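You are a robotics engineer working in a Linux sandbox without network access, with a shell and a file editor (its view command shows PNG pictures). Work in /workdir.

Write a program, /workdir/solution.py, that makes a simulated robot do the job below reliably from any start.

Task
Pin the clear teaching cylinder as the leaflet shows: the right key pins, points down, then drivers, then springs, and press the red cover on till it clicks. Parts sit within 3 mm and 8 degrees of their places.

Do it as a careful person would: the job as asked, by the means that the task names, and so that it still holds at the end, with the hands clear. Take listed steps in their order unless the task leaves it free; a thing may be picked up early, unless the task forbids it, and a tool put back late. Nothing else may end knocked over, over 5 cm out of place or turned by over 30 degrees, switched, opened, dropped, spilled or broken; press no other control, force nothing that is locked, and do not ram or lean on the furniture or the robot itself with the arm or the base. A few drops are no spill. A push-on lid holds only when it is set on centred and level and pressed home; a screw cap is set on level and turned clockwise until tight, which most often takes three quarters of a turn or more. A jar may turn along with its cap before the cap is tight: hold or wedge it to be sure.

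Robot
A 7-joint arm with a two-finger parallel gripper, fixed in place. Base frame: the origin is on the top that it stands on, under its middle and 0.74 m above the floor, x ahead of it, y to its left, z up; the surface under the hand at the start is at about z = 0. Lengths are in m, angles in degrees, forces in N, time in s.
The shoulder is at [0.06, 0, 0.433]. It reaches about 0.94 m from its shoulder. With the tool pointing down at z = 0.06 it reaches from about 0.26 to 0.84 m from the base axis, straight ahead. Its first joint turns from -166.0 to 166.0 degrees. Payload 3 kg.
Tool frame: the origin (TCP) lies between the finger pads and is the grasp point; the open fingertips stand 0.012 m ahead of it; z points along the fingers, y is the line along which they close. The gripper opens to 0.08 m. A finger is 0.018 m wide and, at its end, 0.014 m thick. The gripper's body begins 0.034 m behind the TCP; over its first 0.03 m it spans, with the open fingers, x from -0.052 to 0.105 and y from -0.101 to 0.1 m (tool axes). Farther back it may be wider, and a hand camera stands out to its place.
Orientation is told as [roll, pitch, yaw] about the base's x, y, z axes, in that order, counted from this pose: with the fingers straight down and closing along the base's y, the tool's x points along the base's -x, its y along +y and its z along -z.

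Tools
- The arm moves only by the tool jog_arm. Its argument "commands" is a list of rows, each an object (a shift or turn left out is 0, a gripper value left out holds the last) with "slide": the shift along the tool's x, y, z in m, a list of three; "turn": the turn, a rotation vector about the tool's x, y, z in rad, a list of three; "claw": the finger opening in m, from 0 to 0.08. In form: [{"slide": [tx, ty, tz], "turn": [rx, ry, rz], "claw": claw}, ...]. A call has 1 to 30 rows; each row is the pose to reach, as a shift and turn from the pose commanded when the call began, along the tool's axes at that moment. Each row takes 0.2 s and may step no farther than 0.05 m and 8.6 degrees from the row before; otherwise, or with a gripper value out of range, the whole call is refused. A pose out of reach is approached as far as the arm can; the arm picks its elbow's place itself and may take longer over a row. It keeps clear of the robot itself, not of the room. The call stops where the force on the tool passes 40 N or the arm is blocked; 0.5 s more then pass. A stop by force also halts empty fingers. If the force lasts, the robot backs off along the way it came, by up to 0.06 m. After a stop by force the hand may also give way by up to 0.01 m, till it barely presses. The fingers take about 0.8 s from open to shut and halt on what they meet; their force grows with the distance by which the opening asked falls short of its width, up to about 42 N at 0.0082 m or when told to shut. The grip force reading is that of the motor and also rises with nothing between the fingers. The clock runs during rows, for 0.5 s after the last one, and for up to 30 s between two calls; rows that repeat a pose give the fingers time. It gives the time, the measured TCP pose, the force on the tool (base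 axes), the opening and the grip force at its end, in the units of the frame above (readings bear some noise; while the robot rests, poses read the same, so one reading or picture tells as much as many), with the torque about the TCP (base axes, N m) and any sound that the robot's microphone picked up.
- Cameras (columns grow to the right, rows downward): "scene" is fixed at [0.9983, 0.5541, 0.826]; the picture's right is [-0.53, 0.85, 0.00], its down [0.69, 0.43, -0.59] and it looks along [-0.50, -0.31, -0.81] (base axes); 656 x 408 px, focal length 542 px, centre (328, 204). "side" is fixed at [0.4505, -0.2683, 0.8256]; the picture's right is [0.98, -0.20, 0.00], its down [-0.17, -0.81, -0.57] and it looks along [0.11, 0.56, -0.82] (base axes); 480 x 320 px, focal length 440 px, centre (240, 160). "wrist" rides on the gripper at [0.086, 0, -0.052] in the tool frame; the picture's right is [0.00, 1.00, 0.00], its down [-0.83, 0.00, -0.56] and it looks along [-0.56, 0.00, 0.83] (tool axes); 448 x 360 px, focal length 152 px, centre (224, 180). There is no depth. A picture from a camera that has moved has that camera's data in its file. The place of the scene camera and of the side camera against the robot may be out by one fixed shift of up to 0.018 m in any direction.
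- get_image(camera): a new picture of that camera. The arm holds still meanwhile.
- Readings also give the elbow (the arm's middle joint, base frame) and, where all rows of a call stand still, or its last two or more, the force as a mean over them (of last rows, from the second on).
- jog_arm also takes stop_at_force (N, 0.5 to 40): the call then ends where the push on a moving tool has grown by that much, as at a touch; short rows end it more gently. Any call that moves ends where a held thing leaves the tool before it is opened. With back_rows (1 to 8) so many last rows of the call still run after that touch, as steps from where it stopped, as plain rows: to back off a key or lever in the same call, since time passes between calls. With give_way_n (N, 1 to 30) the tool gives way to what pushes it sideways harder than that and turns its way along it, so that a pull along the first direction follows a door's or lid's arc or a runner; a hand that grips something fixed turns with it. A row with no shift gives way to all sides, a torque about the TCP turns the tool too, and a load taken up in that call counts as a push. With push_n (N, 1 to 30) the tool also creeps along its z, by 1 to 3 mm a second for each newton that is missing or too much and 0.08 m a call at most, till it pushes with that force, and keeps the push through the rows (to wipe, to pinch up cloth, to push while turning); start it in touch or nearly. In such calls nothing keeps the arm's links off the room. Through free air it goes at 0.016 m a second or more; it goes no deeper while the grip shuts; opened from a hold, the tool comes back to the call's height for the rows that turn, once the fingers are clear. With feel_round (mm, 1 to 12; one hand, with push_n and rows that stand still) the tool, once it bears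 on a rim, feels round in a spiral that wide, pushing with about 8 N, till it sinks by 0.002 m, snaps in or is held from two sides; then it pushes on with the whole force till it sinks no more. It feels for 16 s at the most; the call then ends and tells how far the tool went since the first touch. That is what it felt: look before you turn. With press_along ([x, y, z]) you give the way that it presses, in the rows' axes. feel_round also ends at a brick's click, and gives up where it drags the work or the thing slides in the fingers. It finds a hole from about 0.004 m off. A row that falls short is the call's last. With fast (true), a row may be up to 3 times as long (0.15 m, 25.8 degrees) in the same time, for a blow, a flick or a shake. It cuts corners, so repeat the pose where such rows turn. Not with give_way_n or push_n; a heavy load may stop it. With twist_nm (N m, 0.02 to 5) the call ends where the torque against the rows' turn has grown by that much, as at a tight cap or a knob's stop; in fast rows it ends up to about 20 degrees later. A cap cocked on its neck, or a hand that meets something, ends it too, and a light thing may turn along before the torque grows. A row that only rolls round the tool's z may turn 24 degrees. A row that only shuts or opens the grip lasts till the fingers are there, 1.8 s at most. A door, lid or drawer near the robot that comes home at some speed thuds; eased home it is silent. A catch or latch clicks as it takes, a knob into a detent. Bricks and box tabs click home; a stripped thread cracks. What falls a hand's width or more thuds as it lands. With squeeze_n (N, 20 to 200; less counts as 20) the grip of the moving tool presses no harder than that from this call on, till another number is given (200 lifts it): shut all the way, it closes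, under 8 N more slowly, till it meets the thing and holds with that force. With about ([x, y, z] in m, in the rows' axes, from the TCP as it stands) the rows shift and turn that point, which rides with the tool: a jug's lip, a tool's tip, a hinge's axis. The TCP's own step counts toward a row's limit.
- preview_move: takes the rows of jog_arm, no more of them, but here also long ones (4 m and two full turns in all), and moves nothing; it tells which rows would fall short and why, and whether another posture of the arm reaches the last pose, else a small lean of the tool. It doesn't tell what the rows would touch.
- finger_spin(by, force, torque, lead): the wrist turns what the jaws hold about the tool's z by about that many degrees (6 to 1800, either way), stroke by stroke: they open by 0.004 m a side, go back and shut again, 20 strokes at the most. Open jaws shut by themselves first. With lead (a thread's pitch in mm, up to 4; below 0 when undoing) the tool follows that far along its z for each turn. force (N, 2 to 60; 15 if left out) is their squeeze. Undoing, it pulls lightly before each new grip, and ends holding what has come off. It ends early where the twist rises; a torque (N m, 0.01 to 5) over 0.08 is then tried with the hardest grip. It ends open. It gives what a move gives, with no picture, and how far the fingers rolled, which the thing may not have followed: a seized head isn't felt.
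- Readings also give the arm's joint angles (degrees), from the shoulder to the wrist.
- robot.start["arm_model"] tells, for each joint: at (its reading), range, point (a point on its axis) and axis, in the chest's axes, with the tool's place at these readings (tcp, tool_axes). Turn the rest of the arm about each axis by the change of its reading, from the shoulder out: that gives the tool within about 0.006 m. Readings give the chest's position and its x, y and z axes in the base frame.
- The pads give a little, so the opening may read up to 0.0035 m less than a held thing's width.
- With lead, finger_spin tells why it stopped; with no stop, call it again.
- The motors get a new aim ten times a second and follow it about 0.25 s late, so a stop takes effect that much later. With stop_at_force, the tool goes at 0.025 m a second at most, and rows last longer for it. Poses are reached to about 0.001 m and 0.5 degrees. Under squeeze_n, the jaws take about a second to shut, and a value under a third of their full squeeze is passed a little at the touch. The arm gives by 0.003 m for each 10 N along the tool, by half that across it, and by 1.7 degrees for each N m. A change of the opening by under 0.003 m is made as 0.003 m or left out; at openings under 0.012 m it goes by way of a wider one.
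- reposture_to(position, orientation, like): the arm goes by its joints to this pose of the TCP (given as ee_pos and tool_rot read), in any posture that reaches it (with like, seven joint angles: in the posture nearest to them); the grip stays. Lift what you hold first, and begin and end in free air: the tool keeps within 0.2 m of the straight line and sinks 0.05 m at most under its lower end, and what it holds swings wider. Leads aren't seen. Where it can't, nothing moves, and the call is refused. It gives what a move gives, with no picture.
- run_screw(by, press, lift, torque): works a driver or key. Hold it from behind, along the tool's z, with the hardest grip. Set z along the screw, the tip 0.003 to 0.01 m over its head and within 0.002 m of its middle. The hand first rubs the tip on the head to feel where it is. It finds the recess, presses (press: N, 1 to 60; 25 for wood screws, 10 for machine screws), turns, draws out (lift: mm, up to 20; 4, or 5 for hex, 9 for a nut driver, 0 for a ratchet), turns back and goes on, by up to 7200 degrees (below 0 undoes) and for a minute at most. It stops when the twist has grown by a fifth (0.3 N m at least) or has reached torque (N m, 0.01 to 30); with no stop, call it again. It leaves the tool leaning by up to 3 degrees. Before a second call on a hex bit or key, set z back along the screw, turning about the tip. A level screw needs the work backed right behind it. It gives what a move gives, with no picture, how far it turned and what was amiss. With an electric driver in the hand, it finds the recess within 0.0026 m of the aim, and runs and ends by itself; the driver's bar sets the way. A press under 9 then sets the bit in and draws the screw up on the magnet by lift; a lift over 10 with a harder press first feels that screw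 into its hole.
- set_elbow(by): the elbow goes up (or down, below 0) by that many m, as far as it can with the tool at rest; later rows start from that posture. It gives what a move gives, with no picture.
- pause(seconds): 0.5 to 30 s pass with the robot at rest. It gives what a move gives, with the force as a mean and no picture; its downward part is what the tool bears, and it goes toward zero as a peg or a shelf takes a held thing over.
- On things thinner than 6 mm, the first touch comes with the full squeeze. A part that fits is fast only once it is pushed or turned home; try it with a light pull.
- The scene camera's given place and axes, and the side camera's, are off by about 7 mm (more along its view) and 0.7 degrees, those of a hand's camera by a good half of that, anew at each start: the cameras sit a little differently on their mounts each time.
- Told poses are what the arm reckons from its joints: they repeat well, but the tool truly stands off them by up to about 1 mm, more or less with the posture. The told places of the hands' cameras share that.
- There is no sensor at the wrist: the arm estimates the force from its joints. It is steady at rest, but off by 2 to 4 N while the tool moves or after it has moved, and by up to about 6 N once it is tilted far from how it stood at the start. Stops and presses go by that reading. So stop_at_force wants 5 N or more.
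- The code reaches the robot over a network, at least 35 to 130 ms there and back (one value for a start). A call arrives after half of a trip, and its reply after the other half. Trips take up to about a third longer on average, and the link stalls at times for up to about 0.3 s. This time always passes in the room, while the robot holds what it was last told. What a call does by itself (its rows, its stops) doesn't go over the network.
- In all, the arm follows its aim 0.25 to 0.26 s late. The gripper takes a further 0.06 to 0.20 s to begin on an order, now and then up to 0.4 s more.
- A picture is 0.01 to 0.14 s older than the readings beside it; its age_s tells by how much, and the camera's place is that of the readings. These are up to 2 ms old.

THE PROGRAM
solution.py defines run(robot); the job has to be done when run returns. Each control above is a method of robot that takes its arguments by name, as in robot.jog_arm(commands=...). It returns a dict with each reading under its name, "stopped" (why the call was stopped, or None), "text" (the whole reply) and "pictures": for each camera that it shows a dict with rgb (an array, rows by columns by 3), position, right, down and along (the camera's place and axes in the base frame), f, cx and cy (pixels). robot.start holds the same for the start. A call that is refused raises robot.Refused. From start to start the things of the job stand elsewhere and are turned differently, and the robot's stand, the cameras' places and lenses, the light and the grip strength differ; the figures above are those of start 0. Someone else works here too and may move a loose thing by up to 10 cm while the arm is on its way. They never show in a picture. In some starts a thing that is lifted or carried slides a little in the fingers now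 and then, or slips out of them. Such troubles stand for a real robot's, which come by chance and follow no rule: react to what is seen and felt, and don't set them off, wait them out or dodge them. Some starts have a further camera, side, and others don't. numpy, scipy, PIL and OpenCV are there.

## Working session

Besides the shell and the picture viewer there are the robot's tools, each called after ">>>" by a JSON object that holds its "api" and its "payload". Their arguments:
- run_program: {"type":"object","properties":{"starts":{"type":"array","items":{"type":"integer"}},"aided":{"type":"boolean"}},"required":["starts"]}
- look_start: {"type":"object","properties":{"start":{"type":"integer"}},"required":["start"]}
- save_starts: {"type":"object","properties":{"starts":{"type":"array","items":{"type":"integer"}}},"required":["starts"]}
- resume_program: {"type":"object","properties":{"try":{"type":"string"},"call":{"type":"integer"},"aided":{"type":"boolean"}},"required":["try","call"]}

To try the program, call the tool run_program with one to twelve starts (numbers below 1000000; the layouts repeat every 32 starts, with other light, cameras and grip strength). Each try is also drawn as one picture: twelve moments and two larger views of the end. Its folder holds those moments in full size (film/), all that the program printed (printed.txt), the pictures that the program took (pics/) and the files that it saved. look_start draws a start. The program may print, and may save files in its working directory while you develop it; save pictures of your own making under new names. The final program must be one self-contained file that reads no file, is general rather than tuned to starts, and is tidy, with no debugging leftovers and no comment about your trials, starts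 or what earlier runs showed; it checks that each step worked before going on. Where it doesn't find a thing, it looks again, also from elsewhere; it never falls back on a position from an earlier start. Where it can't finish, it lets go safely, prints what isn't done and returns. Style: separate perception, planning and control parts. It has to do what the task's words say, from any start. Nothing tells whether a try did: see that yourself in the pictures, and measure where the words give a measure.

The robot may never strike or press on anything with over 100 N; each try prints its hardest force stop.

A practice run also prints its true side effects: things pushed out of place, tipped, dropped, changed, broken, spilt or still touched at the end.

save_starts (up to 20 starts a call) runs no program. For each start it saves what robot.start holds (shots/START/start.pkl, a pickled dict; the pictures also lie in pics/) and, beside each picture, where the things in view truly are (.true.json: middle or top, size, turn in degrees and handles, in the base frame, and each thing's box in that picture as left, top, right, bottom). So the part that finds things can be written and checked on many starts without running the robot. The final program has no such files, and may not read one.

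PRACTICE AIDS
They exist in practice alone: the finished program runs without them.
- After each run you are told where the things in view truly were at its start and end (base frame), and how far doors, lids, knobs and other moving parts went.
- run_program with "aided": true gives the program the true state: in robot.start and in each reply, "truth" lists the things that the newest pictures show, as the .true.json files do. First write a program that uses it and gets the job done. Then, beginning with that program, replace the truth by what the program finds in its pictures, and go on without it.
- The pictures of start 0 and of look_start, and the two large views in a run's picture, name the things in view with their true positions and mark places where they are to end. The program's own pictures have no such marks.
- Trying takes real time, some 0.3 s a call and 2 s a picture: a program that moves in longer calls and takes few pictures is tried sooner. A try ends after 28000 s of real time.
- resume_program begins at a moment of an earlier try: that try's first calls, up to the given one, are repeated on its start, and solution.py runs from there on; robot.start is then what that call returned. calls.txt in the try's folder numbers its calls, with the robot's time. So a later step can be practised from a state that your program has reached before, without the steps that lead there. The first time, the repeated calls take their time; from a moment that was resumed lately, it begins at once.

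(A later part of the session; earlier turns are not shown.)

```bash
cd /workdir && cat src/c_cyl.py src/d_fix.py src/e_cover.py
```

```text
# ---- The cylinder -----------------------------------------------------------

def chamber(index, z=TOP_Z):
    """A point on a chamber's axis, in the cylinder's frame."""
    return np.array([(index - 2) * PITCH, 0.0, z])


def top_pattern():
    """Points and normals of the white outline and the brass rings, and which are brass."""
    points, normals = rectangle_rim(OUTLINE, 0.0025)
    angles = np.radians(np.r_[np.linspace(28, 152, 12), np.linspace(208, 332, 12)])
    radial = np.array([heading(a) for a in angles])
    rings = np.concatenate([chamber(k, 0.0) + RING_RADIUS * radial for k in range(5)])
    is_ring = np.arange(len(points) + len(rings)) >= len(points)
    return np.r_[points, rings] + TOP_Z * UP, np.r_[normals, np.tile(radial, (5, 1))], is_ring


TOP_POINTS, TOP_NORMALS, IS_RING = top_pattern()


def search_cylinder(view, centre, half, count=1):
    """Likely places of the cylinder in a patch, each with a score of about 0 to 1."""
    chart = Chart(centre, half, 0.0015)
    lines = []
    for image, full in ((view.white, 20.0), (view.brass, 8.0)):
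        laid = chart.lay_out(view, image, TOP_Z)
        ridges = np.clip((blur(laid, 0.6) - blur(laid, 2.0)) / full, -1, 1)
        lines.append(ridges * (chart.lay_out(view, view.free, TOP_Z) > 0.99))
    rings = TOP_POINTS[IS_RING]
    sides = [TOP_POINTS[~IS_RING & (sign * TOP_POINTS[:, 1] > 0)] for sign in (-1, 1)]

    def score_at(yaw):
        terms = [chart.mean_over(lines[0], side, yaw) for side in sides]
        terms.append(chart.mean_over(lines[1], rings, yaw))
        return np.cbrt(np.prod(np.maximum(terms, 0), 0))

    places = chart.best_places(score_at, np.radians(np.arange(0, 180, 2.0)), count, 0.06)
    return [(score, bow_first(view, place)) for score, place in places]


def bow_first(view, place):
    """Of the two ways round, the one that has the key's bow where it is seen."""
    angles = np.linspace(0, np.pi, 15)
    arc = np.stack([np.cos(angles), 0 * angles, np.sin(angles)], 1)
    bow = np.concatenate([BOW_CENTRE + share * BOW_RADIUS * arc for share in (0.5, 0.7, 0.9)])
    brass = view.brass - np.median(view.brass)
    return max((place, place.reversed()), key=lambda p: np.median(view.sample(brass, p.at(bow))))


def mark_top(view, points, normals, reach):
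    """Find the outline and the rings near the given points of the cylinder's top."""
    step = 0.00025
    across = np.arange(-reach - 0.003, reach + 0.003 + step / 2, step)
    lines = points[:, None] + across[None, :, None] * normals[:, None]
    profiles = np.where(IS_RING[:, None], view.sample(view.brass, lines), view.sample(view.white, lines))
    offsets, strength = ridge_offsets(profiles, step, 0.0008, reach)
    seen = view.sees(lines).all(1)
    good = seen & (strength > np.where(IS_RING, 3.0, 6.0))
    return Marks.found(view, TOP_POINTS, points, normals, np.cross(normals, UP), offsets, good), seen


def fit_cylinder(view, guess, reach=0.012, free_height=False):
    """The cylinder's place near a guess, with the marks that show it; None if it isn't there."""
    lines = [np.clip((image - blur(image, 2.5)) / full, -1, 1)
             for image, full in ((view.white, 20.0), (view.brass, 10.0))]
    steps = np.arange(-reach, reach + 1e-6, 0.001)
    lifts = np.arange(-0.012, 0.0121, 0.002) if free_height else [0.0]
    shifts = np.array(list(itertools.product(steps, steps, [0.0])))
    best = -np.inf, None
    for lift, swing in itertools.product(lifts, np.radians([-4, -2, 0, 2, 4])):
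        points = replace(guess, yaw=guess.yaw + swing).at(TOP_POINTS[::3] + lift * UP) + shifts[:, None]
        ring = IS_RING[::3]
        score = view.sample(lines[0], points[:, ~ring]).sum(1) + view.sample(lines[1], points[:, ring]).sum(1)
        if score.max() > best[0]:
            dx, dy, _ = shifts[score.argmax()]
            best = score.max(), np.array([guess.x + dx, guess.y + dy, guess.yaw + swing, lift])

    def misses(x):
        lift_penalty = 0.0 if free_height else x[3] / 0.002
        return np.r_[marks.misses(view, Flat(*x[:3]).at(marks.local + x[3] * UP)), lift_penalty]

    x = best[1]
    for search in (0.002, 0.001):
        place = Flat(*x[:3])
        marks, seen = mark_top(view, place.at(TOP_POINTS + x[3] * UP), TOP_NORMALS @ place.axes.T, search)
        if len(marks.local) < 50:
            return None
        x = robust_fit(misses, x)
    if (np.abs(misses(x)) < 0.5).sum() < max(45, 0.45 * seen.sum()):
        return None
    return Flat(*x[:3]), marks


def calibrate_mount(views, all_marks, guess):
    """The hand camera's true seat on its mount, and the cylinder's place, from several views."""
    def misses(x):
        terms = []
        for view, marks in zip(views, all_marks):
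            view.set_mount(x[3:])
            terms.append(marks.misses(view, Flat(*x[:3]).at(marks.local)))
        return np.concatenate(terms)

    x = np.r_[guess.x, guess.y, guess.yaw, np.zeros(6)]
    for scale in (10.0, 2.0, 0.5, 0.3, 0.3):
        weights = 1 / np.hypot(1, misses(x) / scale)
        x = least_squares(lambda x: np.r_[weights * misses(x), x[3:] / 0.005], x, x_scale=1e-3).x
    return x[3:], Flat(*x[:3]), float(np.median(np.abs(misses(x))))


# ---- The leaflet, the tray, the strips and the cover --------------------------

def on_leaflet(flat_points):
    """From (across, up from the middle) on the sheet to the leaflet's frame."""
    rise = flat_points[:, 1] + LEAFLET_SIZE[1] / 2
    return np.stack([flat_points[:, 0], rise * np.sin(LEAFLET_LEAN), rise * np.cos(LEAFLET_LEAN)], 1)


def find_leaflet(views, centre):
    """The place of the leaflet's lower edge: a pale sheet that faces the work."""
    rim, normals = rectangle_rim(LEAFLET_SIZE, 0.02, 0.02)
    papers = [cv2.morphologyEx(v.rgb[..., :2].mean(2), cv2.MORPH_CLOSE, np.ones((3, 3))) for v in views]

    def scores(places, band):
        cos, sin = np.cos(places[:, 2:]), np.sin(places[:, 2:])
        ends = []
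        for local in (on_leaflet(rim - band * normals), on_leaflet(rim + band * normals)):
            ends.append(np.stack([places[:, :1] + cos * local[:, 0] - sin * local[:, 1],
                                  places[:, 1:2] + sin * local[:, 0] + cos * local[:, 1],
                                  local[:, 2] + 0 * cos], -1))
        total = 0.0
        for view, paper in zip(views, papers):
            inside, outside = (view.sample(paper, end) for end in ends)
            contrast = np.clip((inside - outside) / (inside + 1) / 0.2, -1, 1)
            total = total + (contrast * view.sees(ends[0]) * view.sees(ends[1])).mean(1)
        return total

    def grid(*axes):
        return np.array(list(itertools.product(*axes)))

    steps = np.arange(-0.42, 0.421, 0.02)
    places = grid(steps, steps, np.radians(np.arange(0, 360, 6.0)))
    away = np.sum(places[:, :2] * np.c_[-np.sin(places[:, 2]), np.cos(places[:, 2])], 1)
    places = places[(away > 0.07) & (np.hypot(places[:, 0], places[:, 1]) < 0.42)] + [*centre[:2], 0]
    for band, keep in ((0.02, 12), (0.01, 4), (0.005, 1)):
        score = np.concatenate([scores(chunk, band) for chunk in np.array_split(places, len(places) // 5000 + 1)])
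        best = places[np.argsort(-score)[:keep]]
        near = np.linspace(-band, band, 7)
        places = (best[:, None] + grid(near, near, near * 4)).reshape(-1, 3)
    return Flat(*best[0])


def leaflet_corners(place, margin=0.0):
    signs = np.array([(-1, -1), (1, -1), (1, 1), (-1, 1)])
    return place.at(on_leaflet(signs * (LEAFLET_SIZE / 2 + margin)))


def mosaic(views, chart, z):
    """The views' weighted median on a level plane, in which all that stands on it fades."""
    points = chart.points(z)
    colours = np.array([view.sample(view.rgb, points) for view in views])
    weights = np.array([view.sees(points) * unit(points - view.origin)[..., 2] ** 4 for view in views])
    order = np.argsort(colours.mean(3), 0)
    shares = np.cumsum(np.take_along_axis(weights, order, 0), 0)
    middle = np.take_along_axis(order, (shares < shares[-1] / 2).sum(0)[None], 0)
    return np.take_along_axis(colours, middle[..., None], 0)[0], shares[-1] > 1e-3


def find_boards(chart, contrast, size, count):
    """(score, place) of the rectangles in which a chart is higher than on each of their sides."""
    rim, normals = rectangle_rim(size, 0.004, 0.006)
    sides = [(normals == normal).all(1) for normal in np.unique(normals, axis=0)]
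    smooth = blur(contrast, 0.7)

    def score_at(yaw):
        steps = [chart.mean_over(smooth, (rim - 0.004 * normals)[side], yaw)
                 - chart.mean_over(smooth, (rim + 0.004 * normals)[side], yaw) for side in sides]
        return np.prod(np.maximum(steps, 0), 0) ** 0.25

    def blurriness(x):
        inside, outside = (chart.read(smooth, Flat(x[0], x[1], 10 * x[2]).at(rim + band * normals))
                           for band in (-0.002, 0.002))
        return -np.mean(inside - outside)

    boards = []
    for score, place in chart.best_places(score_at, np.radians(np.arange(0, 180, 3.0)), count, 0.07):
        start = np.array([place.x, place.y, place.yaw / 10])
        x = minimize(blurriness, start, method="Nelder-Mead",
                     options={"initial_simplex": start + 0.002 * np.eye(4, 3), "xatol": 1e-4}).x
        boards.append((score, Flat(x[0], x[1], 10 * x[2])))
    return boards


def redness(rgb):
    return np.clip((rgb[..., 0] - rgb[..., 1:].max(-1)) / (rgb[..., 0] + 10) / 0.4, 0, 1)


def find_holders(views, cylinder):
    """The places of the dark tray and of the pale strips, as far as they are seen."""
    chart = Chart([cylinder.x, cylinder.y], 0.42, 0.003)
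    rgb, seen = mosaic(views, chart, BOARD_Z)
    grey = rgb.mean(2) + 5
    tone = np.log(grey / np.median(grey[seen])) * seen
    off_plate = (np.abs(cylinder.local(chart.points(0))[..., :2] - [PLATE_X, 0]) > PLATE_SIZE / 2).any(2)
    trays = find_boards(chart, np.clip(-tone / 0.3, -1, 1) * off_plate, TRAY_SIZE, 1)
    strips = find_boards(chart, np.clip(tone / 0.4, -1, 1), STRIP_SIZE, 2)
    return [place for score, place in trays if score > 0.3], [place for score, place in strips if score > 0.3]


def search_cover(views, centre):
    chart = Chart(centre, 0.48, 0.003)
    score, place = find_boards(chart, redness(mosaic(views, chart, COVER_SIZE[2])[0]), COVER_SIZE[:2], 1)[0]
    return place if score > 0.4 else None


@dataclass
class Solid:
    """The place of a thing that may lean: its middle and its axes."""
    centre: np.ndarray
    axes: np.ndarray

    def at(self, local):
        return np.asarray(local) @ self.axes.T + self.centre

    def changed(self, change):
        """Shifted along and turned about its own axes."""
        return Solid(self.at(change[:3]), self.axes @ Rotation.from_rotvec(change[3:6]).as_matrix())

    @property
    def flat(self):
        return Flat(*self.centre[:2], np.arctan2(self.axes[1, 0], self.axes[0, 0]))


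COVER_CORNERS = np.array(list(itertools.product((-1, 1), repeat=3))) * COVER_SIZE / 2


def outline(view, solid, corners, spacing):
    """Points of a convex thing (its own frame) on its outline in a view, and the normals there."""
    pixels = view.project(solid.at(corners))
    hull = cv2.convexHull(pixels.astype(np.float32), returnPoints=False)[:, 0]
    sides = pixels[np.roll(hull, -1)] - pixels[hull]
    ends = np.r_[0, np.cumsum(np.linalg.norm(sides, axis=1))]
    along = np.interp(np.linspace(0, ends[-1], int(np.clip(ends[-1] / spacing, 24, 300)), endpoint=False),
                      ends, np.arange(len(ends)))
    side, share = along.astype(int), (along % 1)[:, None]
    return (corners[hull[side]] * (1 - share) + corners[np.roll(hull, -1)[side]] * share,
            unit(sides[side, ::-1] * [1, -1] + 1e-12))


def mark_outline(view, image, solid, corners, reach):
    """Find where an image falls off across a thing's outline; also how many points were in sight."""
    step = 0.25
    local, normals = outline(view, solid, corners, 2.0)
    pixels = view.project(solid.at(local))
    lines = pixels[:, None] + np.arange(-reach - 2, reach + 2.1, step)[None, :, None] * normals[:, None]
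    falls = -ndimage.gaussian_filter1d(read_pixels(image, lines), 0.7 / step, axis=1, order=1) / step
    offsets, strength = peak_offsets(falls, step, reach)
    seen = (read_pixels(view.free, lines) > 0.99).all(1)
    good = seen & (strength > 4.0)
    return Marks(local[good], (pixels + offsets[:, None] * normals)[good], normals[good]), seen.sum()


def fit_cover(views, guess, leeway):
    """The cover near a guess, which may be off by about `leeway` along and about its axes."""
    def misses(x):
        solid = guess.changed(x * leeway)
        return np.concatenate([m.misses(view, solid.at(m.local)) for view, (m, _) in zip(views, found)])

    reds = [view.rgb[..., 0] - view.rgb[..., 1:].mean(2) for view in views]
    x = np.zeros(6)
    for reach, scale in ((12, 4.0), (6, 1.5), (3, 0.6), (2, 0.3)):
        found = [mark_outline(view, red, guess.changed(x * leeway), COVER_CORNERS, reach)
                 for view, red in zip(views, reds)]
        if sum(len(marks.local) for marks, _ in found) < 25:
            return None
        for _ in range(3):
            weights = 1 / np.hypot(1, misses(x) / scale)
            x = least_squares(lambda x: np.r_[weights * misses(x), x], x, diff_step=None).x
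    agreed = (np.abs(misses(x)) < 0.8).sum() / sum(seen for _, seen in found)
    return guess.changed(x * leeway) if agreed > 0.7 else None
```

```bash
cd /workdir && cat src/m_plan.py src/n_plan.py src/p_arm.py
```

```text
# =============================================================================
# Planning
# =============================================================================

FINGERS_DOWN = np.diag([-1.0, 1.0, -1.0])
FINGER_REACH, FINGER_HALF_WIDTH, FINGER_THICKNESS = 0.012, 0.009, 0.014
CAMERA_PLACE = np.array([0.086, 0.0, -0.052])
STAND_SIZE = np.array([0.39, 0.41, 0.11])  # the plate that the arm is bolted to
TRAVEL_Z = 0.18                            # a held part clears the cylinder with the TCP this high


@dataclass
class Pose:
    """A pose of the tool.  Pitch above zero raises the camera's side; yaw is not wrapped."""
    p: np.ndarray
    yaw: float
    pitch: float = 0.0
    roll: float = 0.0

    @property
    def axes(self):
        return turn("xyz", [self.roll, self.pitch, self.yaw]) @ FINGERS_DOWN

    def at(self, local):
        return np.asarray(local) @ self.axes.T + self.p

    def local(self, points):
        return (np.asarray(points) - self.p) @ self.axes

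    def moved(self, shift):
        return replace(self, p=self.p + shift)

    def at_height(self, z):
        return replace(self, p=np.array([self.p[0], self.p[1], z]))

    def placing(self, local, point):
        """The pose with these axes that has a point of the tool at a given place."""
        return replace(self, p=point - self.axes @ local)

    def towards(self, other, step, angle_step):
        """Evenly spaced poses from here (left out) to another pose."""
        start, end = (np.r_[q.p, q.yaw, q.pitch, q.roll] for q in (self, other))
        way = end - start
        count = int(max(np.linalg.norm(way[:3]) / step, np.linalg.norm(way[3:]) / angle_step)) + 1
        return [Pose(x[:3], *x[3:]) for x in start + way * np.arange(1, count + 1)[:, None] / count]


class Kinematics:
    """The arm's joints, from the model that the robot gives."""

    def __init__(self, start):
        model, chest = start["arm_model"], np.array(start["chest axes"]).T
        origin = np.array(start["chest position"])
        self.zero, self.limits = np.radians(model["at"]), np.radians(model["range"])
        self.points = np.array(model["point"]) @ chest.T + origin
        self.axes = unit(np.array(model["axis"]) @ chest.T)
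        self.tcp, self.tool = chest @ model["tcp"] + origin, chest @ np.array(model["tool_axes"]).T

    def bearing(self, point):
        """The direction of a point, seen from the first joint."""
        return np.arctan2(point[1] - self.points[0, 1], point[0] - self.points[0, 0])

    def unwound(self, pose):
        """The same pose, with its yaw counted so that the last joint lies within its range."""
        middle = self.bearing(pose.p) - self.limits[6].mean()
        return replace(pose, yaw=middle + wrap(pose.yaw - middle))

    def forward(self, joints):
        turns = Rotation.from_rotvec(self.axes * (joints - self.zero)[:, None]).as_matrix()
        rotation, shift, points, axes = np.eye(3), np.zeros(3), [], []
        for point, axis, step in zip(self.points, self.axes, turns):
            points.append(rotation @ point + shift)
            axes.append(rotation @ axis)
            shift, rotation = shift + rotation @ (point - step @ point), rotation @ step
        return rotation @ self.tcp + shift, rotation @ self.tool, np.array(points), np.array(axes)

    def solve(self, pose):
        """Joint angles for a pose, elbow up and clear of the limits; None if there are none."""
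        bearing, goal = self.bearing(pose.p), pose.axes
        joints = np.array([bearing, 0.7, 0.0, 2.0, 0.0, 0.5, bearing - pose.yaw])
        low, high = self.limits[:, 0] + 0.05, self.limits[:, 1] - 0.05
        low[3], low[6], high[6] = np.radians(36), low[6] + 0.1, high[6] - 0.1
        for _ in range(40):
            joints = np.clip(joints, low, high)
            tcp, tool, points, axes = self.forward(joints)
            error = np.r_[pose.p - tcp, 0.3 * Rotation.from_matrix(goal @ tool.T).as_rotvec()]
            if np.linalg.norm(error) < 3e-4:
                return joints
            jacobian = np.r_[np.cross(axes, tcp - points).T, 0.3 * axes.T] * [1, 1, 0.4, 1, 1, 1, 1]
            step = jacobian.T @ np.linalg.solve(jacobian @ jacobian.T + 1e-4 * np.eye(6), error)
            joints = joints + step * [1, 1, 0.4, 1, 1, 1, 1] * min(1.0, 0.4 / np.abs(step).max())
        return None

    def links(self, joints):
        """Balls (centres, radii) that hold the wrist and the forearm."""
        _, _, points, _ = self.forward(joints)
        forearm = points[4] + np.linspace(0, 1, 6)[:, None] * (points[3] - points[4])
        return forearm, np.array([0.095, 0.085, 0.075, 0.07, 0.07, 0.08])


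def box_surface(low, high, spacing):
    """Points on the faces of a box."""
    counts = np.ceil((np.array(high) - low) / spacing).astype(int) + 1
    cells = np.indices(counts).reshape(3, -1).T
    cells = cells[((cells == 0) | (cells == counts - 1)).any(1)]
    return low + cells / (counts - 1) * (np.array(high) - low)


HAND_BODY = np.concatenate([box_surface(*box) for box in (
    ((-0.020, -0.102, -0.050), (0.020, 0.102, -0.034), 0.010),  # palm
    ((-0.032, -0.104, -0.125), (0.032, 0.104, -0.050), 0.018),
    ((-0.053, -0.017, -0.083), (-0.025, 0.017, -0.045), 0.010),  # block on its back
    ((0.070, -0.015, -0.084), (0.106, 0.015, -0.047), 0.010),   # camera
    ((0.030, -0.010, -0.095), (0.070, 0.010, -0.065), 0.015),
    ((-0.075, -0.075, -0.150), (0.050, 0.050, -0.105), 0.025),  # wrist
    ((-0.050, -0.050, -0.270), (0.050, 0.050, -0.150), 0.025))])
FINGER = np.concatenate([
    box_surface((-FINGER_HALF_WIDTH, 0, -0.009), (FINGER_HALF_WIDTH, FINGER_THICKNESS, FINGER_REACH), 0.004),
    box_surface((-0.010, 0.010, -0.019), (0.010, 0.021, -0.009), 0.006),
    box_surface((-0.011, 0.012, -0.034), (0.011, 0.027, -0.019), 0.008)])


def finger_points(gap):
    finger = FINGER + [0, gap / 2, 0]
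    return np.r_[finger, finger * [1, -1, 1]]


class Obstacles:
    """Boxes, and round bars along a box's x axis, that the arm has to keep off."""

    def __init__(self):
        self.centres, self.axes, self.halves = np.zeros((0, 3)), np.zeros((0, 3, 3)), np.zeros((0, 3))
        self.is_round = np.zeros(0, bool)

    def add(self, centre, axes, size, is_round=False):
        self.centres, self.axes = np.r_[self.centres, [centre]], np.r_[self.axes, [axes]]
        self.halves, self.is_round = np.r_[self.halves, [np.array(size) / 2]], np.r_[self.is_round, is_round]

    def add_bar(self, centre, axes, length, radius):
        self.add(centre, axes, [length, 2 * radius, 2 * radius], is_round=True)

    def add_block(self, place, size, height):
        self.add(place.at([0, 0, height / 2]), place.axes, [size[0], size[1], height])

    def distances(self, points, which=slice(None)):
        """For each point, how far off the nearest obstacle is (below zero inside one)."""
        local, bars = np.abs((points - self.centres[which, None]) @ self.axes[which]), self.is_round[which]
        local[bars, :, 1], local[bars, :, 2] = np.hypot(local[bars, :, 1], local[bars, :, 2]), 0.0
        local -= self.halves[which, None]
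        distance = np.linalg.norm(np.maximum(local, 0), axis=2) + np.minimum(local.max(2), 0)
        return distance.min(0, initial=1.0)

    def clearance(self, points, enough=0.025):
        """The least distance of the points from the obstacles, if it is under `enough`."""
        low, high = points.min(0), points.max(0)
        extents = (np.abs(self.axes) @ self.halves[..., None])[..., 0]
        near = (np.abs(self.centres - (low + high) / 2) < extents + (high - low) / 2 + enough).all(1)
        return min(self.distances(points, near).min(), enough)


def obstacles_on(bench, without=None):
    """All that the arm may meet, but for the one thing that it goes for."""
    boxes, cylinder = Obstacles(), bench.cylinder
    boxes.add([0.5, 0, -0.1], np.eye(3), [4, 4, 0.2])
    boxes.add_block(Flat(-0.03, 0.04, 0.0), STAND_SIZE, STAND_SIZE[2])
    boxes.add_block(cylinder, OUTLINE + 0.002, TOP_Z)
    boxes.add_bar(cylinder.at(BARREL_CENTRE), cylinder.axes, BARREL_LENGTH, BARREL_RADIUS)
    boxes.add_bar(cylinder.at(BOW_CENTRE), turn("z", cylinder.yaw + np.pi / 2), 0.010, BOW_RADIUS + 0.001)
    for place, size in bench.boards:
        boxes.add_block(place, size, BOARD_Z)
    if bench.leaflet:
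        axes = bench.leaflet.axes @ turn("x", -LEAFLET_LEAN)
        middle = leaflet_corners(bench.leaflet).mean(0) + 0.06 * axes[:, 1]
        boxes.add(middle, axes, [LEAFLET_SIZE[0] + 0.01, 0.124, LEAFLET_SIZE[1] + 0.01])
    if bench.cover and bench.cover is not without:
        boxes.add_block(bench.cover, COVER_SIZE + 0.002, COVER_SIZE[2])
    for part in bench.parts:
        if part is not without:
            boxes.add_bar(part.centre, part.axes[:, ::-1], part.length, RADIUS)
    return boxes


def tips_below(pitch):
    """How far the fingers' lowest corner lies under the TCP."""
    return FINGER_REACH * np.cos(pitch) + FINGER_HALF_WIDTH * abs(np.sin(pitch))


@dataclass
class Option:
    """A pose to work in, with the fingers' opening on the way there."""
    pose: Pose
    gap: float
    cost: float
    part: Part = None


class Planner:
    """Chooses poses and ways that the arm can reach without touching anything."""

    def __init__(self, kinematics, bench, without=None):
        self.kinematics, self.bench = kinematics, bench
        self.obstacles = obstacles_on(bench, without)

    def body_room(self, pose):
        return self.obstacles.clearance(pose.at(HAND_BODY))

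    def finger_room(self, pose, gap):
        return self.obstacles.clearance(pose.at(finger_points(gap)))

    def reaches(self, pose):
        joints = self.kinematics.solve(pose)
        if joints is None:
            return False
        centres, radii = self.kinematics.links(joints)
        return bool((self.obstacles.distances(centres) > radii).all())

    def is_free(self, pose):
        return self.body_room(pose) > 0.015 and self.finger_room(pose, 0.05) > 0.02 and self.reaches(pose)

    def cheapest(self, options, count=1):
        """The best of the options that are in reach from above, with tight room counted in."""
        rated = []
        for option in sorted(options, key=lambda o: o.cost):
            if len(rated) >= count and option.cost > rated[count - 1].cost:
                break
            pose = option.pose
            fingers = self.finger_room(pose, option.gap)
            if fingers < 0.0008 or self.body_room(pose) < 0.002:
                continue
            way_up = pose.towards(pose.at_height(max(TRAVEL_Z, pose.p[2])), 0.03, 1.0)
            body = min(self.body_room(above) for above in [pose] + way_up)
            if body > 0.002 and self.reaches(pose) and self.reaches(way_up[-1]):
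                tightness = 4 * max(0.0, 1 - body / 0.018) ** 2 + 3 * max(0.0, 1 - fingers / 0.0028) ** 2
                rated = sorted(rated + [replace(option, cost=option.cost + tightness)], key=lambda o: o.cost)
        return rated[:count]

    def option(self, pose, gap, cost):
        """A pose as an option, dearer where the last joint is far from the middle of its range."""
        pose = self.kinematics.unwound(pose)
        return Option(pose, gap, cost + 0.2 * ((self.kinematics.bearing(pose.p) - pose.yaw + 0.5) / np.pi) ** 2)

    def best(self, options):
        return next(iter(self.cheapest(options)), None)

    def standing_grasp(self, part):
        """How to take an upright part by its upper end; None if there is no room."""
        lowest = max(part.head[2] - 0.014, part.foot[2] + 0.0095)
        options = []
        for yaw, pitch, gap, rise in itertools.product(
                np.radians(np.arange(0, 360, 7.5)), np.radians([0, -7, 7, -15, 15, -25, 25, 35]),
                (0.028, 0.021), (0.0, 0.004)):
            pose = Pose(part.centre, yaw, pitch).placing([0, 0, 0.004], part.centre)
            options.append(self.option(pose.at_height(lowest + rise + tips_below(pitch)), gap,
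                                       2.5 * abs(pitch) + 100 * (0.028 - gap) + 100 * rise))
        return self.best(options)

    def lying_grasp(self, part):
        """How to take a lying part at a slant, so that a quarter turn of the hand stands it up."""
        ends = [part] if part.kind in KEY_PINS else [part, replace(part, axis=-part.axis)]
        options = []
        for end, pitch, gap, stick_out in itertools.product(
                ends, np.radians([45, 37, 30, 22, -15, -22, -28]), (0.028, 0.021), (0.007, 0.005)):
            toward_head = np.arctan2(end.axis[1], end.axis[0])
            upright = pitch - np.sign(pitch) * np.pi / 2
            stick_out += (end.length - LENGTH["driver"]) / 2
            point = end.foot + (tips_below(upright) + stick_out) * end.axis
            height = part.centre[2] - RADIUS + 0.002 + tips_below(pitch)
            pose = Pose(point, toward_head + (0.0 if pitch > 0 else np.pi), pitch).at_height(height)
            option = self.option(pose, gap, abs(upright) + 100 * (0.028 - gap) - 50 * stick_out)
            options.append(replace(option, part=end))
        return self.best(options)

    def cover_grasp(self, askew=False):
        """How to take the cover by its long sides; askew, the hand reaches farther out."""
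        cover, options = self.bench.cover, []
        skews = np.radians([-45, -35, -25, -15, 0, 15, 25, 35, 45] if askew else [0])
        for side, skew, along, pitch, roll in itertools.product(
                (0, np.pi), skews, (0, -0.018, 0.018, -0.035, 0.035, -0.047, 0.047),
                np.radians([0, -20, 20, 32] if askew else [0, -10, 10, -20, 20, 30]),
                np.radians([-8, 0, 8] if askew else [0])):
            gap = min(0.08, (COVER_SIZE[1] + 0.02 * abs(np.sin(skew))) / np.cos(skew) + 0.013)
            height = max(0.004, 0.002 + abs(np.sin(roll)) * (gap / 2 + FINGER_THICKNESS)) + tips_below(pitch)
            pose = Pose(UP, cover.yaw + side + skew, pitch, roll).placing([0, 0, 0.008], cover.at([along, 0, 0]))
            cost = 20 * abs(along) + 2 * abs(pitch) + 10 * abs(roll) + 4 * abs(skew)
            options.append(self.option(pose.at_height(height), gap, cost))
        return self.best(options)

    def over_chamber(self, index, held, near):
        """The pose that stands a held part (in the tool's frame) upright on a chamber's mouth."""
        cylinder, options = self.bench.cylinder, []
        pitch = np.arctan2(held.axis[0], -held.axis[2])
        for side, swing in itertools.product((-1, 1), np.radians([0, -20, 20, -40, 40, -60, 60])):
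            pose = Pose(UP, cylinder.yaw + side * np.pi / 2 + swing, pitch)
            option = self.option(pose.placing(held.foot, cylinder.at(chamber(index))), 0.024, abs(swing))
            options.append(replace(option, cost=option.cost + 0.1 * abs(option.pose.yaw - near.yaw)))
        best = self.best(options)
        return best and best.pose

    def route(self, start, goal):
        """Poses to pass between two poses in free air; None if no way is found."""
        cylinder = self.bench.cylinder
        halfway = Pose((start.p + goal.p) / 2, (start.yaw + goal.yaw) / 2, (start.pitch + goal.pitch) / 2)
        detours = [[], [halfway.moved(0.05 * heading(self.kinematics.bearing(halfway.p)))]]
        for height in (0.23, 0.30):
            up, down = start.at_height(max(height, start.p[2])), goal.at_height(max(height, goal.p[2]))
            central = replace(halfway, p=cylinder.at([0, -0.04, height]))
            detours += [[up, down], [central], [replace(start, p=central.p), replace(goal, p=central.p)]]
        for detour in detours:
            stops = [start] + detour + [goal]
            way = [pose for a, b in zip(stops, stops[1:]) for pose in a.towards(b, 0.03, np.radians(15))]
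            if all(self.body_room(pose) > 0.008 and self.reaches(pose) for pose in way[:-1]):
                return stops[1:]
        return None


# =============================================================================
# Control
# =============================================================================

class Arm:
    """Moves the tool by absolute poses and takes pictures."""

    def __init__(self, robot):
        self.robot, self.reading = robot, robot.start
        self.kinematics = Kinematics(robot.start)
        self.mount = np.zeros(6)

    @property
    def pose(self):
        roll, pitch, yaw = np.radians(self.reading["tool_rot"])
        return self.kinematics.unwound(Pose(np.array(self.reading["ee_pos"]), yaw, pitch, roll))

    @property
    def gap(self):
        return self.reading["finger_gap"]

    def follow(self, poses, claw=None, **options):
        """Go through poses, one in each row.  False if the arm was stopped."""
        start = self.pose
        for first in range(0, len(poses), 30):
            batch = poses[first:first + 30]
            rows = [{"slide": start.local(pose.p).tolist(),
                     "turn": Rotation.from_matrix(start.axes.T @ pose.axes).as_rotvec().tolist(),
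                     **({} if claw is None else {"claw": claw})} for pose in batch]
            self.reading = self.robot.jog_arm(commands=rows, **options)
            if self.reading["stopped"]:
                return False
            start = batch[-1]
        return True

    def move(self, *goals, step=0.04, rest=1, **options):
        poses = [self.pose]
        for goal in goals:
            poses += poses[-1].towards(goal, step, np.radians(8))
        return self.follow(poses[1:] + [poses[-1]] * rest, **options)

    def grip(self, claw, **options):
        self.follow([self.pose], claw, **options)

    def look(self, camera="wrist"):
        picture = self.robot.get_image(camera=camera)["pictures"][camera]
        return hand_view(picture, self.mount, self.gap) if camera == "wrist" else View(picture)
```

```bash
cd /workdir && cat body_a2.py devlog.py dev.py build.sh sh.py
```

```text
def tpart(t):
    k=t['name'].split()[0];k={'brass':'driver','pin':'spring'}.get(k,k)
    p=Part(k,np.array(t['centre']))
    if t['tilt']>20: p.axis=heading(np.radians(t['yaw']+90))
    return p
def run(robot):
    robot=Spy(robot);arm=Arm(robot);K=arm.kinematics
    try: job(robot,arm,K)
    finally: save_log(EX)
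EX={}
def job(robot,arm,K):
    out=open('out.txt','w')
    def say(*a): print(*a,file=out,flush=True)
    def go(*p,tag='',**kw):
        ok=arm.move(*p,**kw);robot.tag=tag
        say('  go',tag,ok,((arm.pose.p-p[-1].p)*1e3).round(1),np.degrees(Rotation.from_matrix(p[-1].axes.T@arm.pose.axes).as_rotvec()).round(1),arm.reading['joint angles'][2],'F',arm.reading['force'],'gap',arm.gap,[l for l in arm.reading['text'].split('\n') if 'heard' in l],arm.reading['stopped'])
        return ok
    scene=View(robot.start['pictures']['scene'])
    c=search_cylinder(scene,scene.on_level(scene.centre,0.05),0.4)[0][1]
    arm.move(arm.pose.at_height(max(.31,arm.pose.p[2])),rest=0)
    b=K.bearing(c.at([0,0,0]))
    go(K.unwound(Pose(c.at([0,0,.30]),b)),tag='over',rest=2)
    v=arm.look();pics=[]
    c=search_cylinder(v,[c.x,c.y],0.12)[0][1]
    B=Bench(c);B.leaflet=find_leaflet([v,scene],[c.x,c.y])
    for d,u,w in((-90,0,0),(0,0,0),(90,0,0),(180,0,0),(0,-.12,-.08),(0,.0,-.16),(0,.15,-.1),(0,.15,.04)):
        go(K.unwound(Pose(c.at([u,w,.2]),b+np.radians(d))),tag='cal',rest=2)
        pics.append(robot.get_image(camera='wrist')['pictures']['wrist'])
    m=np.zeros(6)
    for it in range(3):
        V=[hand_view(p,m,0.08) for p in pics[:(10 if it else 4)]]
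        F=[fit_cylinder(v,c,0.004 if it else 0.016,it==0) for v in V]
        m,c,res=calibrate_mount([v for v,f in zip(V,F) if f],[f[1] for f in F if f],c)
    arm.mount=m;B.cylinder=c;V=[hand_view(p,m,.08) for p in pics]
    for v in V: v.hide(leaflet_corners(B.leaflet,.015))
    B.trays,B.strips=find_holders(V,c);B.cover=search_cover(V,[c.x,c.y])
    f=lambda p:(p.x,p.y,p.yaw)
    EX.update(mount=m,cyl=f(c),leaflet=f(B.leaflet),trays=[f(t) for t in B.trays],strips=[f(t) for t in B.strips])
    def parts():
        robot.tag='scene';robot.get_image(camera='scene');T=list(robot.truth)
        B.parts=[tpart(t) for t in T if 'cover' not in t['name'] and -.01<t['centre'][2]<.04]
        return T
    heard=lambda:[l for l in arm.reading['text'].split('\n') if 'heard' in l]
    for n,kind in enumerate(KEY_PINS+('driver',)*5+('spring',)*5):
      k=n%5
      for attempt in range(3):
        parts()
        cand=[p for p in B.parts if p.kind==kind]
        if not cand: say('NONE',kind);break
        p=min(cand,key=lambda p:p.stands);P=Planner(K,B,p);o=P.standing_grasp(p) if p.stands else P.lying_grasp(p)
        if o is None: say('NOGRASP');break
        g,gap=o.pose,o.gap;p=o.part or p
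        say(n,kind,p.centre,p.stands,np.degrees([g.yaw,g.pitch]).round(),gap)
        for z in(.16,.19):
          above=K.unwound(replace(g,pitch=0.0).placing(CAMERA_PLACE,p.centre).at_height(z))
          if P.is_free(above):
            go(*(P.route(arm.pose,above) or [above]),tag=f'above {n}',claw=gap);arm.look();break
        go(*(P.route(arm.pose,g.at_height(TRAVEL_Z)) or [g.at_height(TRAVEL_Z)]),g.moved(.03*UP),tag=f'pre {n}',claw=gap);arm.look()
        q=min((tpart(t) for t in robot.truth if 'cover' not in t['name']),key=lambda q:np.linalg.norm(q.centre-p.centre))
        if np.linalg.norm(q.centre-p.centre)>.002:
            say('MOVED',q);go(g.at_height(TRAVEL_Z));continue
        go(g,tag=f'down {n}',stop_at_force=8,step=.005)
        arm.grip(0.0,squeeze_n=25 if p.stands else 35);held=Part(kind,arm.pose.local(p.centre),p.axis@arm.pose.axes);say('  gap',arm.gap,arm.reading['gripper_force'])
        if not p.stands: robot.tag=f'grip {n}';arm.look()
        go(g.moved(.02*UP),g.at_height(TRAVEL_Z),tag=f'lift {n}')
        if arm.gap<.008: say('LOST',arm.reading['text']);arm.look();continue
        ins=P.over_chamber(k,held,g)
        go(*(P.route(arm.pose,ins.at_height(TRAVEL_Z)) or [ins.at_height(TRAVEL_Z)]),ins.moved(.012*UP),tag=f'hover {n}');v=arm.look()
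        if arm.gap<.008: say('LOST',arm.reading['text']);go(arm.pose.at_height(TRAVEL_Z));continue
        say('  true in hand',[(arm.pose.local(t['centre'])-held.centre).round(4)*1e3 for t in robot.truth if t['centre'][2]>.135])
        r=fit_cylinder(v,B.cylinder,.005) if ins.pitch>-.6 else None
        if r: say('  cyl',(B.cylinder.local([r[0].x,r[0].y,0])*1e3).round(1),len(r[1].local));B.cylinder=r[0]
        ins=ins.placing(held.foot,B.cylinder.at(chamber(k)))
        go(ins.moved(.003*UP),tag='near')
        zz=TOP_Z+tips_below(ins.pitch)
        if not go(ins.at_height(zz+.0015),tag=f'in {n}',stop_at_force=5,step=.0015):
            t0=arm.reading['time'];arm.follow([arm.pose]*3,push_n=6,feel_round=4,press_along=(arm.pose.axes.T@-UP).tolist())
            say('  feel',((arm.pose.p-ins.at_height(zz).p)@ins.axes*1e3).round(1),round(arm.reading['time']-t0,1),arm.reading['stopped'])
        arm.look()
        arm.grip(.021);say('  open',heard());robot.tag=f'open {n}';arm.look()
        go(ins.at_height(TRAVEL_Z),tag=f'after {n}');arm.look()
        break
    def cover():
        t=[t for t in parts() if 'cover' in t['name']][0];say(t)
        B.cover=Flat(*t['centre'][:2],np.radians(t['yaw']));return Planner(K,B,B.cover)
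    for attempt in range(3):
        P=cover();o=P.cover_grasp();far=o is None;o=o or P.cover_grasp(True);g=o.pose
        go(*P.route(arm.pose,g.at_height(.14)),tag='cover above',claw=o.gap);arm.look()
        go(g.moved(.04*UP),tag='cover pre');arm.look()
        go(g,stop_at_force=8,step=.005);arm.grip(0,squeeze_n=25);say(arm.gap);robot.tag='cover grip';arm.look()
        if not far: break
        go(g.moved(-.055*heading(K.bearing(g.p))),tag='cover drag',step=.01);arm.look();arm.grip(o.gap);go(arm.pose.at_height(.15))
    top=arm.pose.local(B.cover.at([0,0,0]))
    go(g.at_height(TRAVEL_Z),tag='cover lift');arm.look()
    hs=[K.unwound(Pose(UP,B.cylinder.yaw+a,g.pitch).placing(top,B.cylinder.at([0,0,TOP_Z]))) for a in(0,np.pi)]
    h=min((h for h in hs if P.reaches(h)),key=lambda q:abs(q.yaw-g.yaw))
    go(*P.route(arm.pose,h.moved(.03*UP)),h.moved(.012*UP),tag='cover hover');arm.look();cover()
    go(h.moved(-.016*UP),tag='cover down',stop_at_force=6,step=.0015);say(arm.pose.p-h.p);arm.look();cover()
    arm.grip(.046);go(h.at_height(.2),tag='cover set');arm.look();cover()
    arm.grip(0.0);pr=Pose(B.cylinder.at([0,0,.165]),h.yaw)
    go(pr,tag='cover over')
    for F in (6,15,25,35):
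        go(pr.at_height(.125),tag='cover push',stop_at_force=F,step=.001);say(arm.reading['text']);cover()
        go(pr)
    go(h.at_height(.2),tag='end');arm.look();cover()


# ---- dev only ----
import pickle,re
LOG=[]
class Spy:
    def __init__(s,r):
        s._r=r; s.start=r.start; s.Refused=r.Refused; s.last=r.start; s.truth=r.start.get('truth'); s.tag=''; s.n=0
        s.f=open('spy.txt','w'); s.hard=''
    def __getattr__(s,n):
        f=getattr(s._r,n)
        def call(**kw):
            s.n+=1
            r=f(**kw)
            if r.get('truth') is not None: s.truth=r['truth']
            if n=='get_image':
                p=dict(r['pictures'][kw['camera']]); p.update(cam=kw['camera'],truth=r.get('truth'),tag=s.tag,call=s.n,**{k:s.last.get(k) for k in('ee_pos','tool_rot','finger_gap','time','joint angles')})
                LOG.append(p); print(s.n,'img',len(LOG)-1,s.tag,file=s.f,flush=True)
            elif 'ee_pos' in r:
                s.last=r
                x=[l for l in r['text'].split('\n') if not re.match('time|ee_pos|tool_rot|force|ft_t|finger_gap|gripper_f|joint|elbow|chest|mean f|hardest|stops so',l)]
                h=' '.join(l for l in r['text'].split('\n') if re.match('hardest|stops so',l))
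                if h!=s.hard: x.append('HARD '+h); s.hard=h
                print(s.n,n[:3],s.tag,r['time'],r['ee_pos'],r['tool_rot'],r['force'],r['finger_gap'],r['joint angles'],{k:v for k,v in kw.items() if k not in('commands','press_along')} or '',*[l[:90] for l in x],file=s.f,flush=True)
            return r
        return call
def save_log(extra=None):
    for p in LOG:
        if not isinstance(p['rgb'],bytes): p['rgb']=cv2.imencode('.png',p['rgb'])[1].tobytes()
    pickle.dump((LOG,extra),open('log.pkl','wb'))
import glob,os,pickle,json,sys,types
src=''.join(open(f).read() for f in sorted(glob.glob('/workdir/src/*.py')))
exec(compile(src,'/workdir/v/all.py','exec'))
open('/workdir/v/all.py','w').write(src)
from mont import mont
np.set_printoptions(precision=4,suppress=True,linewidth=160)
STARTS=[s for s in sorted(map(int,os.listdir('/workdir/shots'))) if os.path.exists(f'/workdir/shots/{s}/start.pkl')]
def shot(s): return pickle.load(open(f'/workdir/shots/{s}/start.pkl','rb'))
def truth(s):
    T={}
    for f in glob.glob(f'/workdir/shots/{s}/pics/*.true.json'):
        for t in json.load(open(f))['things']: T[(t['name'],tuple(t['centre']))]=t
    return list(T.values())
def load(run):
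    d=glob.glob(f'/workdir/runs/{run:03d}_*')[0] if isinstance(run,int) else run
    L,extra=pickle.load(open(d+'/log.pkl','rb'))
    for p in L: p['rgb']=cv2.imdecode(np.frombuffer(p['rgb'],np.uint8),1)
    return L,extra
#!/bin/bash
cd /workdir; cat src/*.py > v/clean.py
if [ "$1" = clean ]; then cp v/clean.py solution.py; else cat v/clean.py devlog.py ${1:-body.py} > solution.py; fi
python3 -m py_compile solution.py
from dev import *
# usage: sh.py run cols scale x0 y0 x1 y1 tagregex
import re
a=sys.argv;L,_=load(int(a[1]) if a[1].isdigit() else a[1]);x0,y0,x1,y1=map(int,a[4:8])
S=[(i,p) for i,p in enumerate(L) if re.fullmatch(a[8],p['tag']) and p['cam']==(a[9] if len(a)>9 else 'wrist')]
mont([p['rgb'][y0:y1,x0:x1] for i,p in S],'v/a.png',int(a[2]),float(a[3]),['%d %s'%(i,p['tag']) for i,p in S])
```

```bash
cd /workdir && ls runs runs/011_start0 && cat t5.py t12.py mont.py && head -c 2500 runs/011_start0/out.txt && head -40 runs/011_start0/spy.txt | cut -c1-260
```

```text
runs:
003_start14
004_start0
005_start0
006_start0
007_start1
007_start10
007_start13
007_start14
008_start15
008_start16
008_start17
008_start20
008_start21
008_start38
008_start4
008_start8
009_start0
010_start0
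011_start0
011_start16
011_start20
011_start21

runs/011_start0:
calls.txt
film
film.png
log.pkl
out.txt
pics
printed.txt
solution.py
from dev import *
import time
C=pickle.load(open('v/cals.pkl','rb'));F=pickle.load(open('v/fix.pkl','rb'))
def tpart(t):
    k=t['name'].split()[0];k={'brass':'driver','pin':'spring'}.get(k,k)
    p=Part(k,np.array(t['centre']))
    if t['tilt']>20: p.axis=heading(np.radians(t["yaw"]+90))
    return p
if __name__=='__main__':
  for s,(d,m,c) in C.items():
    f=F[s];K=Kinematics(shot(s))
    B=Bench(Flat(*c),Flat(*f['leaflet']),[Flat(*t) for t in f['trays']],[Flat(*t) for t in f['strips']],Flat(*f['cover']),[tpart(t) for t in truth(s) if 'cover' not in t['name']])
    t0=time.time();o=[]
    for p in B.parts:
        if not p.stands: o.append('LYING '+str([t for t in truth(s) if t['tilt']>20]));continue
        P=Planner(K,B,p);g=P.standing_grasp(p)
        if g is None: o.append(p.kind+' NONE');continue
        ins=P.over_chamber(2,g[0].local(p.foot),g[0].pitch,0,g[0])
        r=ins and P.route(g[0].at_height(TRAVEL_Z),ins.at_height(TRAVEL_Z))
        o.append('%s y%d p%d g%d b%d f%.0f r%s'%(p.kind[:3],np.degrees(K.bearing(p.centre)-g[0].yaw),round(np.degrees(g[0].pitch)),g[1]*1e3,P.body_room(g[0])*1e3,P.finger_room(*g)*1e3,r and len(r)))
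    print(s,'%.1fs'%(time.time()-t0),' | '.join(o))
from dev import *
import dev
def tpose(p): r,pi,y=np.radians(p['tool_rot']);return Pose(np.array(p['ee_pos']),y,pi,r)
if __name__=='__main__':
  ims=[];lab=[]
  for s in(0,16,20):
    L,E=load(f'runs/011_start{s}');c=Flat(*E['cyl'])
    for p in L:
        if p['cam']=='wrist' and (p['tag'].startswith('cover') or p['tag']=='end'):
            t=[t for t in p['truth'] if 'cover' in t['name']][0];v=hand_view(p,E['mount'],p['finger_gap'])
            g=Solid(np.array(t['centre']),turn('z',np.radians(t['yaw'])))
            for lee in([.01,.01,.01,.05,.1,.1],):
                f=fit_cover([v],g,np.array(lee))
                if f is None: print(s,p['tag'],None);continue
                m,n=mark_outline(v,v.rgb[...,0]-v.rgb[...,1:].mean(2),f,COVER_CORNERS,2);r=m.misses(v,f.at(m.local))
                print(s,p['tag'],((f.centre-g.centre)@g.axes*1e3).round(1),np.degrees(Rotation.from_matrix(g.axes.T@f.axes).as_rotvec()).round(1),t['tilt'],'n',len(r),n,'res %.2f mean %.2f'%(np.median(abs(r)),np.median(r)),'tool',(tpose(p).local(f.centre)*1e3).round(1),'cyl',(c.local(f.centre)*1e3).round(1))
import sys
from PIL import Image, ImageDraw
def mont(files,dst,cols,s=1.0,labels=None):
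    ims=[Image.open(f).convert('RGB') if isinstance(f,str) else Image.fromarray(f) for f in files]
    ims=[i.resize((int(i.width*s),int(i.height*s)),Image.LANCZOS) for i in ims]
    w=max(i.width for i in ims);h=max(i.height for i in ims)
    rows=(len(ims)+cols-1)//cols
    M=Image.new('RGB',(w*cols,h*rows))
    for k,i in enumerate(ims):
        M.paste(i,((k%cols)*w,(k//cols)*h))
        l=labels[k] if labels else (files[k] if isinstance(files[k],str) else str(k))
        ImageDraw.Draw(M).text(((k%cols)*w+3,(k//cols)*h+3),str(l)[-44:],fill=(255,255,0))
    M.save(dst)
if __name__=='__main__':
    mont(sys.argv[4:],sys.argv[1],int(sys.argv[2]),float(sys.argv[3]))
  go over True [-0.2  0.  -0.6] [ 0.   0.3 -0.1] 9.5 F [-0.2, -2.2, 0.2] gap 0.08 [] None
  go cal True [ 1.   0.4 -0.3] [-0.3 -0.1  0.4] -1.2 F [-0.9, -2.4, -0.4] gap 0.08 [] None
  go cal True [-0.2  0.1  0. ] [ 0.1  0.1 -0.2] 14.4 F [-0.2, -1.9, -0.2] gap 0.08 [] None
  go cal True [-0.2 -0.3  0.1] [0.1 0.  0.1] 30.3 F [-0.6, -2.8, -0.7] gap 0.08 [] None
  go cal True [0.1 0.  0.1] [ 0.2 -0.  -0.2] 45.1 F [0.4, -3.1, 0.1] gap 0.08 [] None
  go cal True [-0.4  0.3  0. ] [-0.2 -0.   0.2] 19.7 F [0.6, -1.2, -0.2] gap 0.08 [] None
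  go cal True [ 0.2 -0.   0. ] [ 0.3 -0.  -0. ] 14.9 F [-1.6, -1.1, -1.6] gap 0.08 [] None
  go cal True [-0.8  0.3  0.3] [-0.2  0.1 -0. ] 14.8 F [1.2, -2.3, 0.6] gap 0.08 [] None
  go cal True [0.4 0.4 0. ] [ 0.  0. -0.] 16.0 F [-0.3, -4.3, 0.0] gap 0.08 [] None
0 green [0.558 0.313 0.018] True [135.   0.] 0.028
  go above 0 True [ 0.2 -0.5  0.2] [-0.1  0.2  0. ] 33.3 F [0.5, -2.3, -0.8] gap 0.0281 [] None
  go pre 0 True [-0.6  0.4 -0.5] [-0.1  0.1  0. ] 21.5 F [0.7, -2.9, -0.8] gap 0.0281 [] None
  go down 0 True [ 0.8 -0.3 -0.3] [-0.  -0.3 -0. ] 19.9 F [0.5, -1.3, 0.8] gap 0.0281 [] None
  gap 0.0135 24.2
  go lift 0 True [-0.5  0.3  0.9] [ 0.4  0.2 -0. ] 31.2 F [0.2, -0.7, -0.2] gap 0.0135 [] None
  go hover 0 True [-0.4 -0.5 -0.2] [-0.1 -0.1 -0.3] 33.3 F [-0.2, -2.4, -1.3] gap 0.0135 [] None
  true in hand [array([ 0.1, -0.4, -0.2])]
  cyl [0.2 0.  0. ] 197
  go near True [-0.5  0.2 -0.2] [-0.1 -0.1  0.2] 31.7 F [-0.8, -3.3, 0.5] gap 0.0135 [] None
  go in 0 False [ 0.3 -0.   8.9] [-0.1 -0.1  0.2] 30.7 F [0.4, -4.3, 0.9] gap 0.0135 [] stopped in row 6: the force on the tool changed by as much as was asked; the commanded pose now lies on the row's line, as far along as the tool got
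  feel [ 0.5  0.6 -0.1] 3.7 stopped in row 3: it sank and bears again, or is held from two sides; the commanded pose is now the measured one
  open []
  go after 0 True [-0.4 -0.2 -0.5] [0.  0.  0.2] 35.6 F [-0.4, -4.9, 1.1] gap 0.0215 [] None
1 red [0.496 0.251 0.015] True [128.   0.] 0.028
  go above 1 True [0.6 0.1 0.2] [-0.  -0.3 -0.1] 35.0 F [-2.1, -2.9, 0.3] gap 0.0276 [] None
  go pre 1 True [ 0.3 -0.3  0.3] [ 0.   0.2 -0.2] 15.9 F [0.3, -3.3, -1.4] gap 0.0276 [] None
  go down 1 True [ 0.2 -0.1  0.2] [-0.   0.2  0.2] 12.8 F [0.3, -3.9, 1.5] gap 0.0276 [] None
  gap 0.0135 25.3
  go lift 1 True [-0.2 -0.5  0. ] [-0.  -0.2 -0.3] 32.9 F [-0.9, -2.7, -0.6] gap 0.0135 [] None
  go hover 1 True [ 0.4  0.6 -0.1] [-0.1 -0.   0.1] 32.4 F [-1.9, -0.2head: cannot open 'runs/011_start0/spy.txt' for reading: No such file or directory
```

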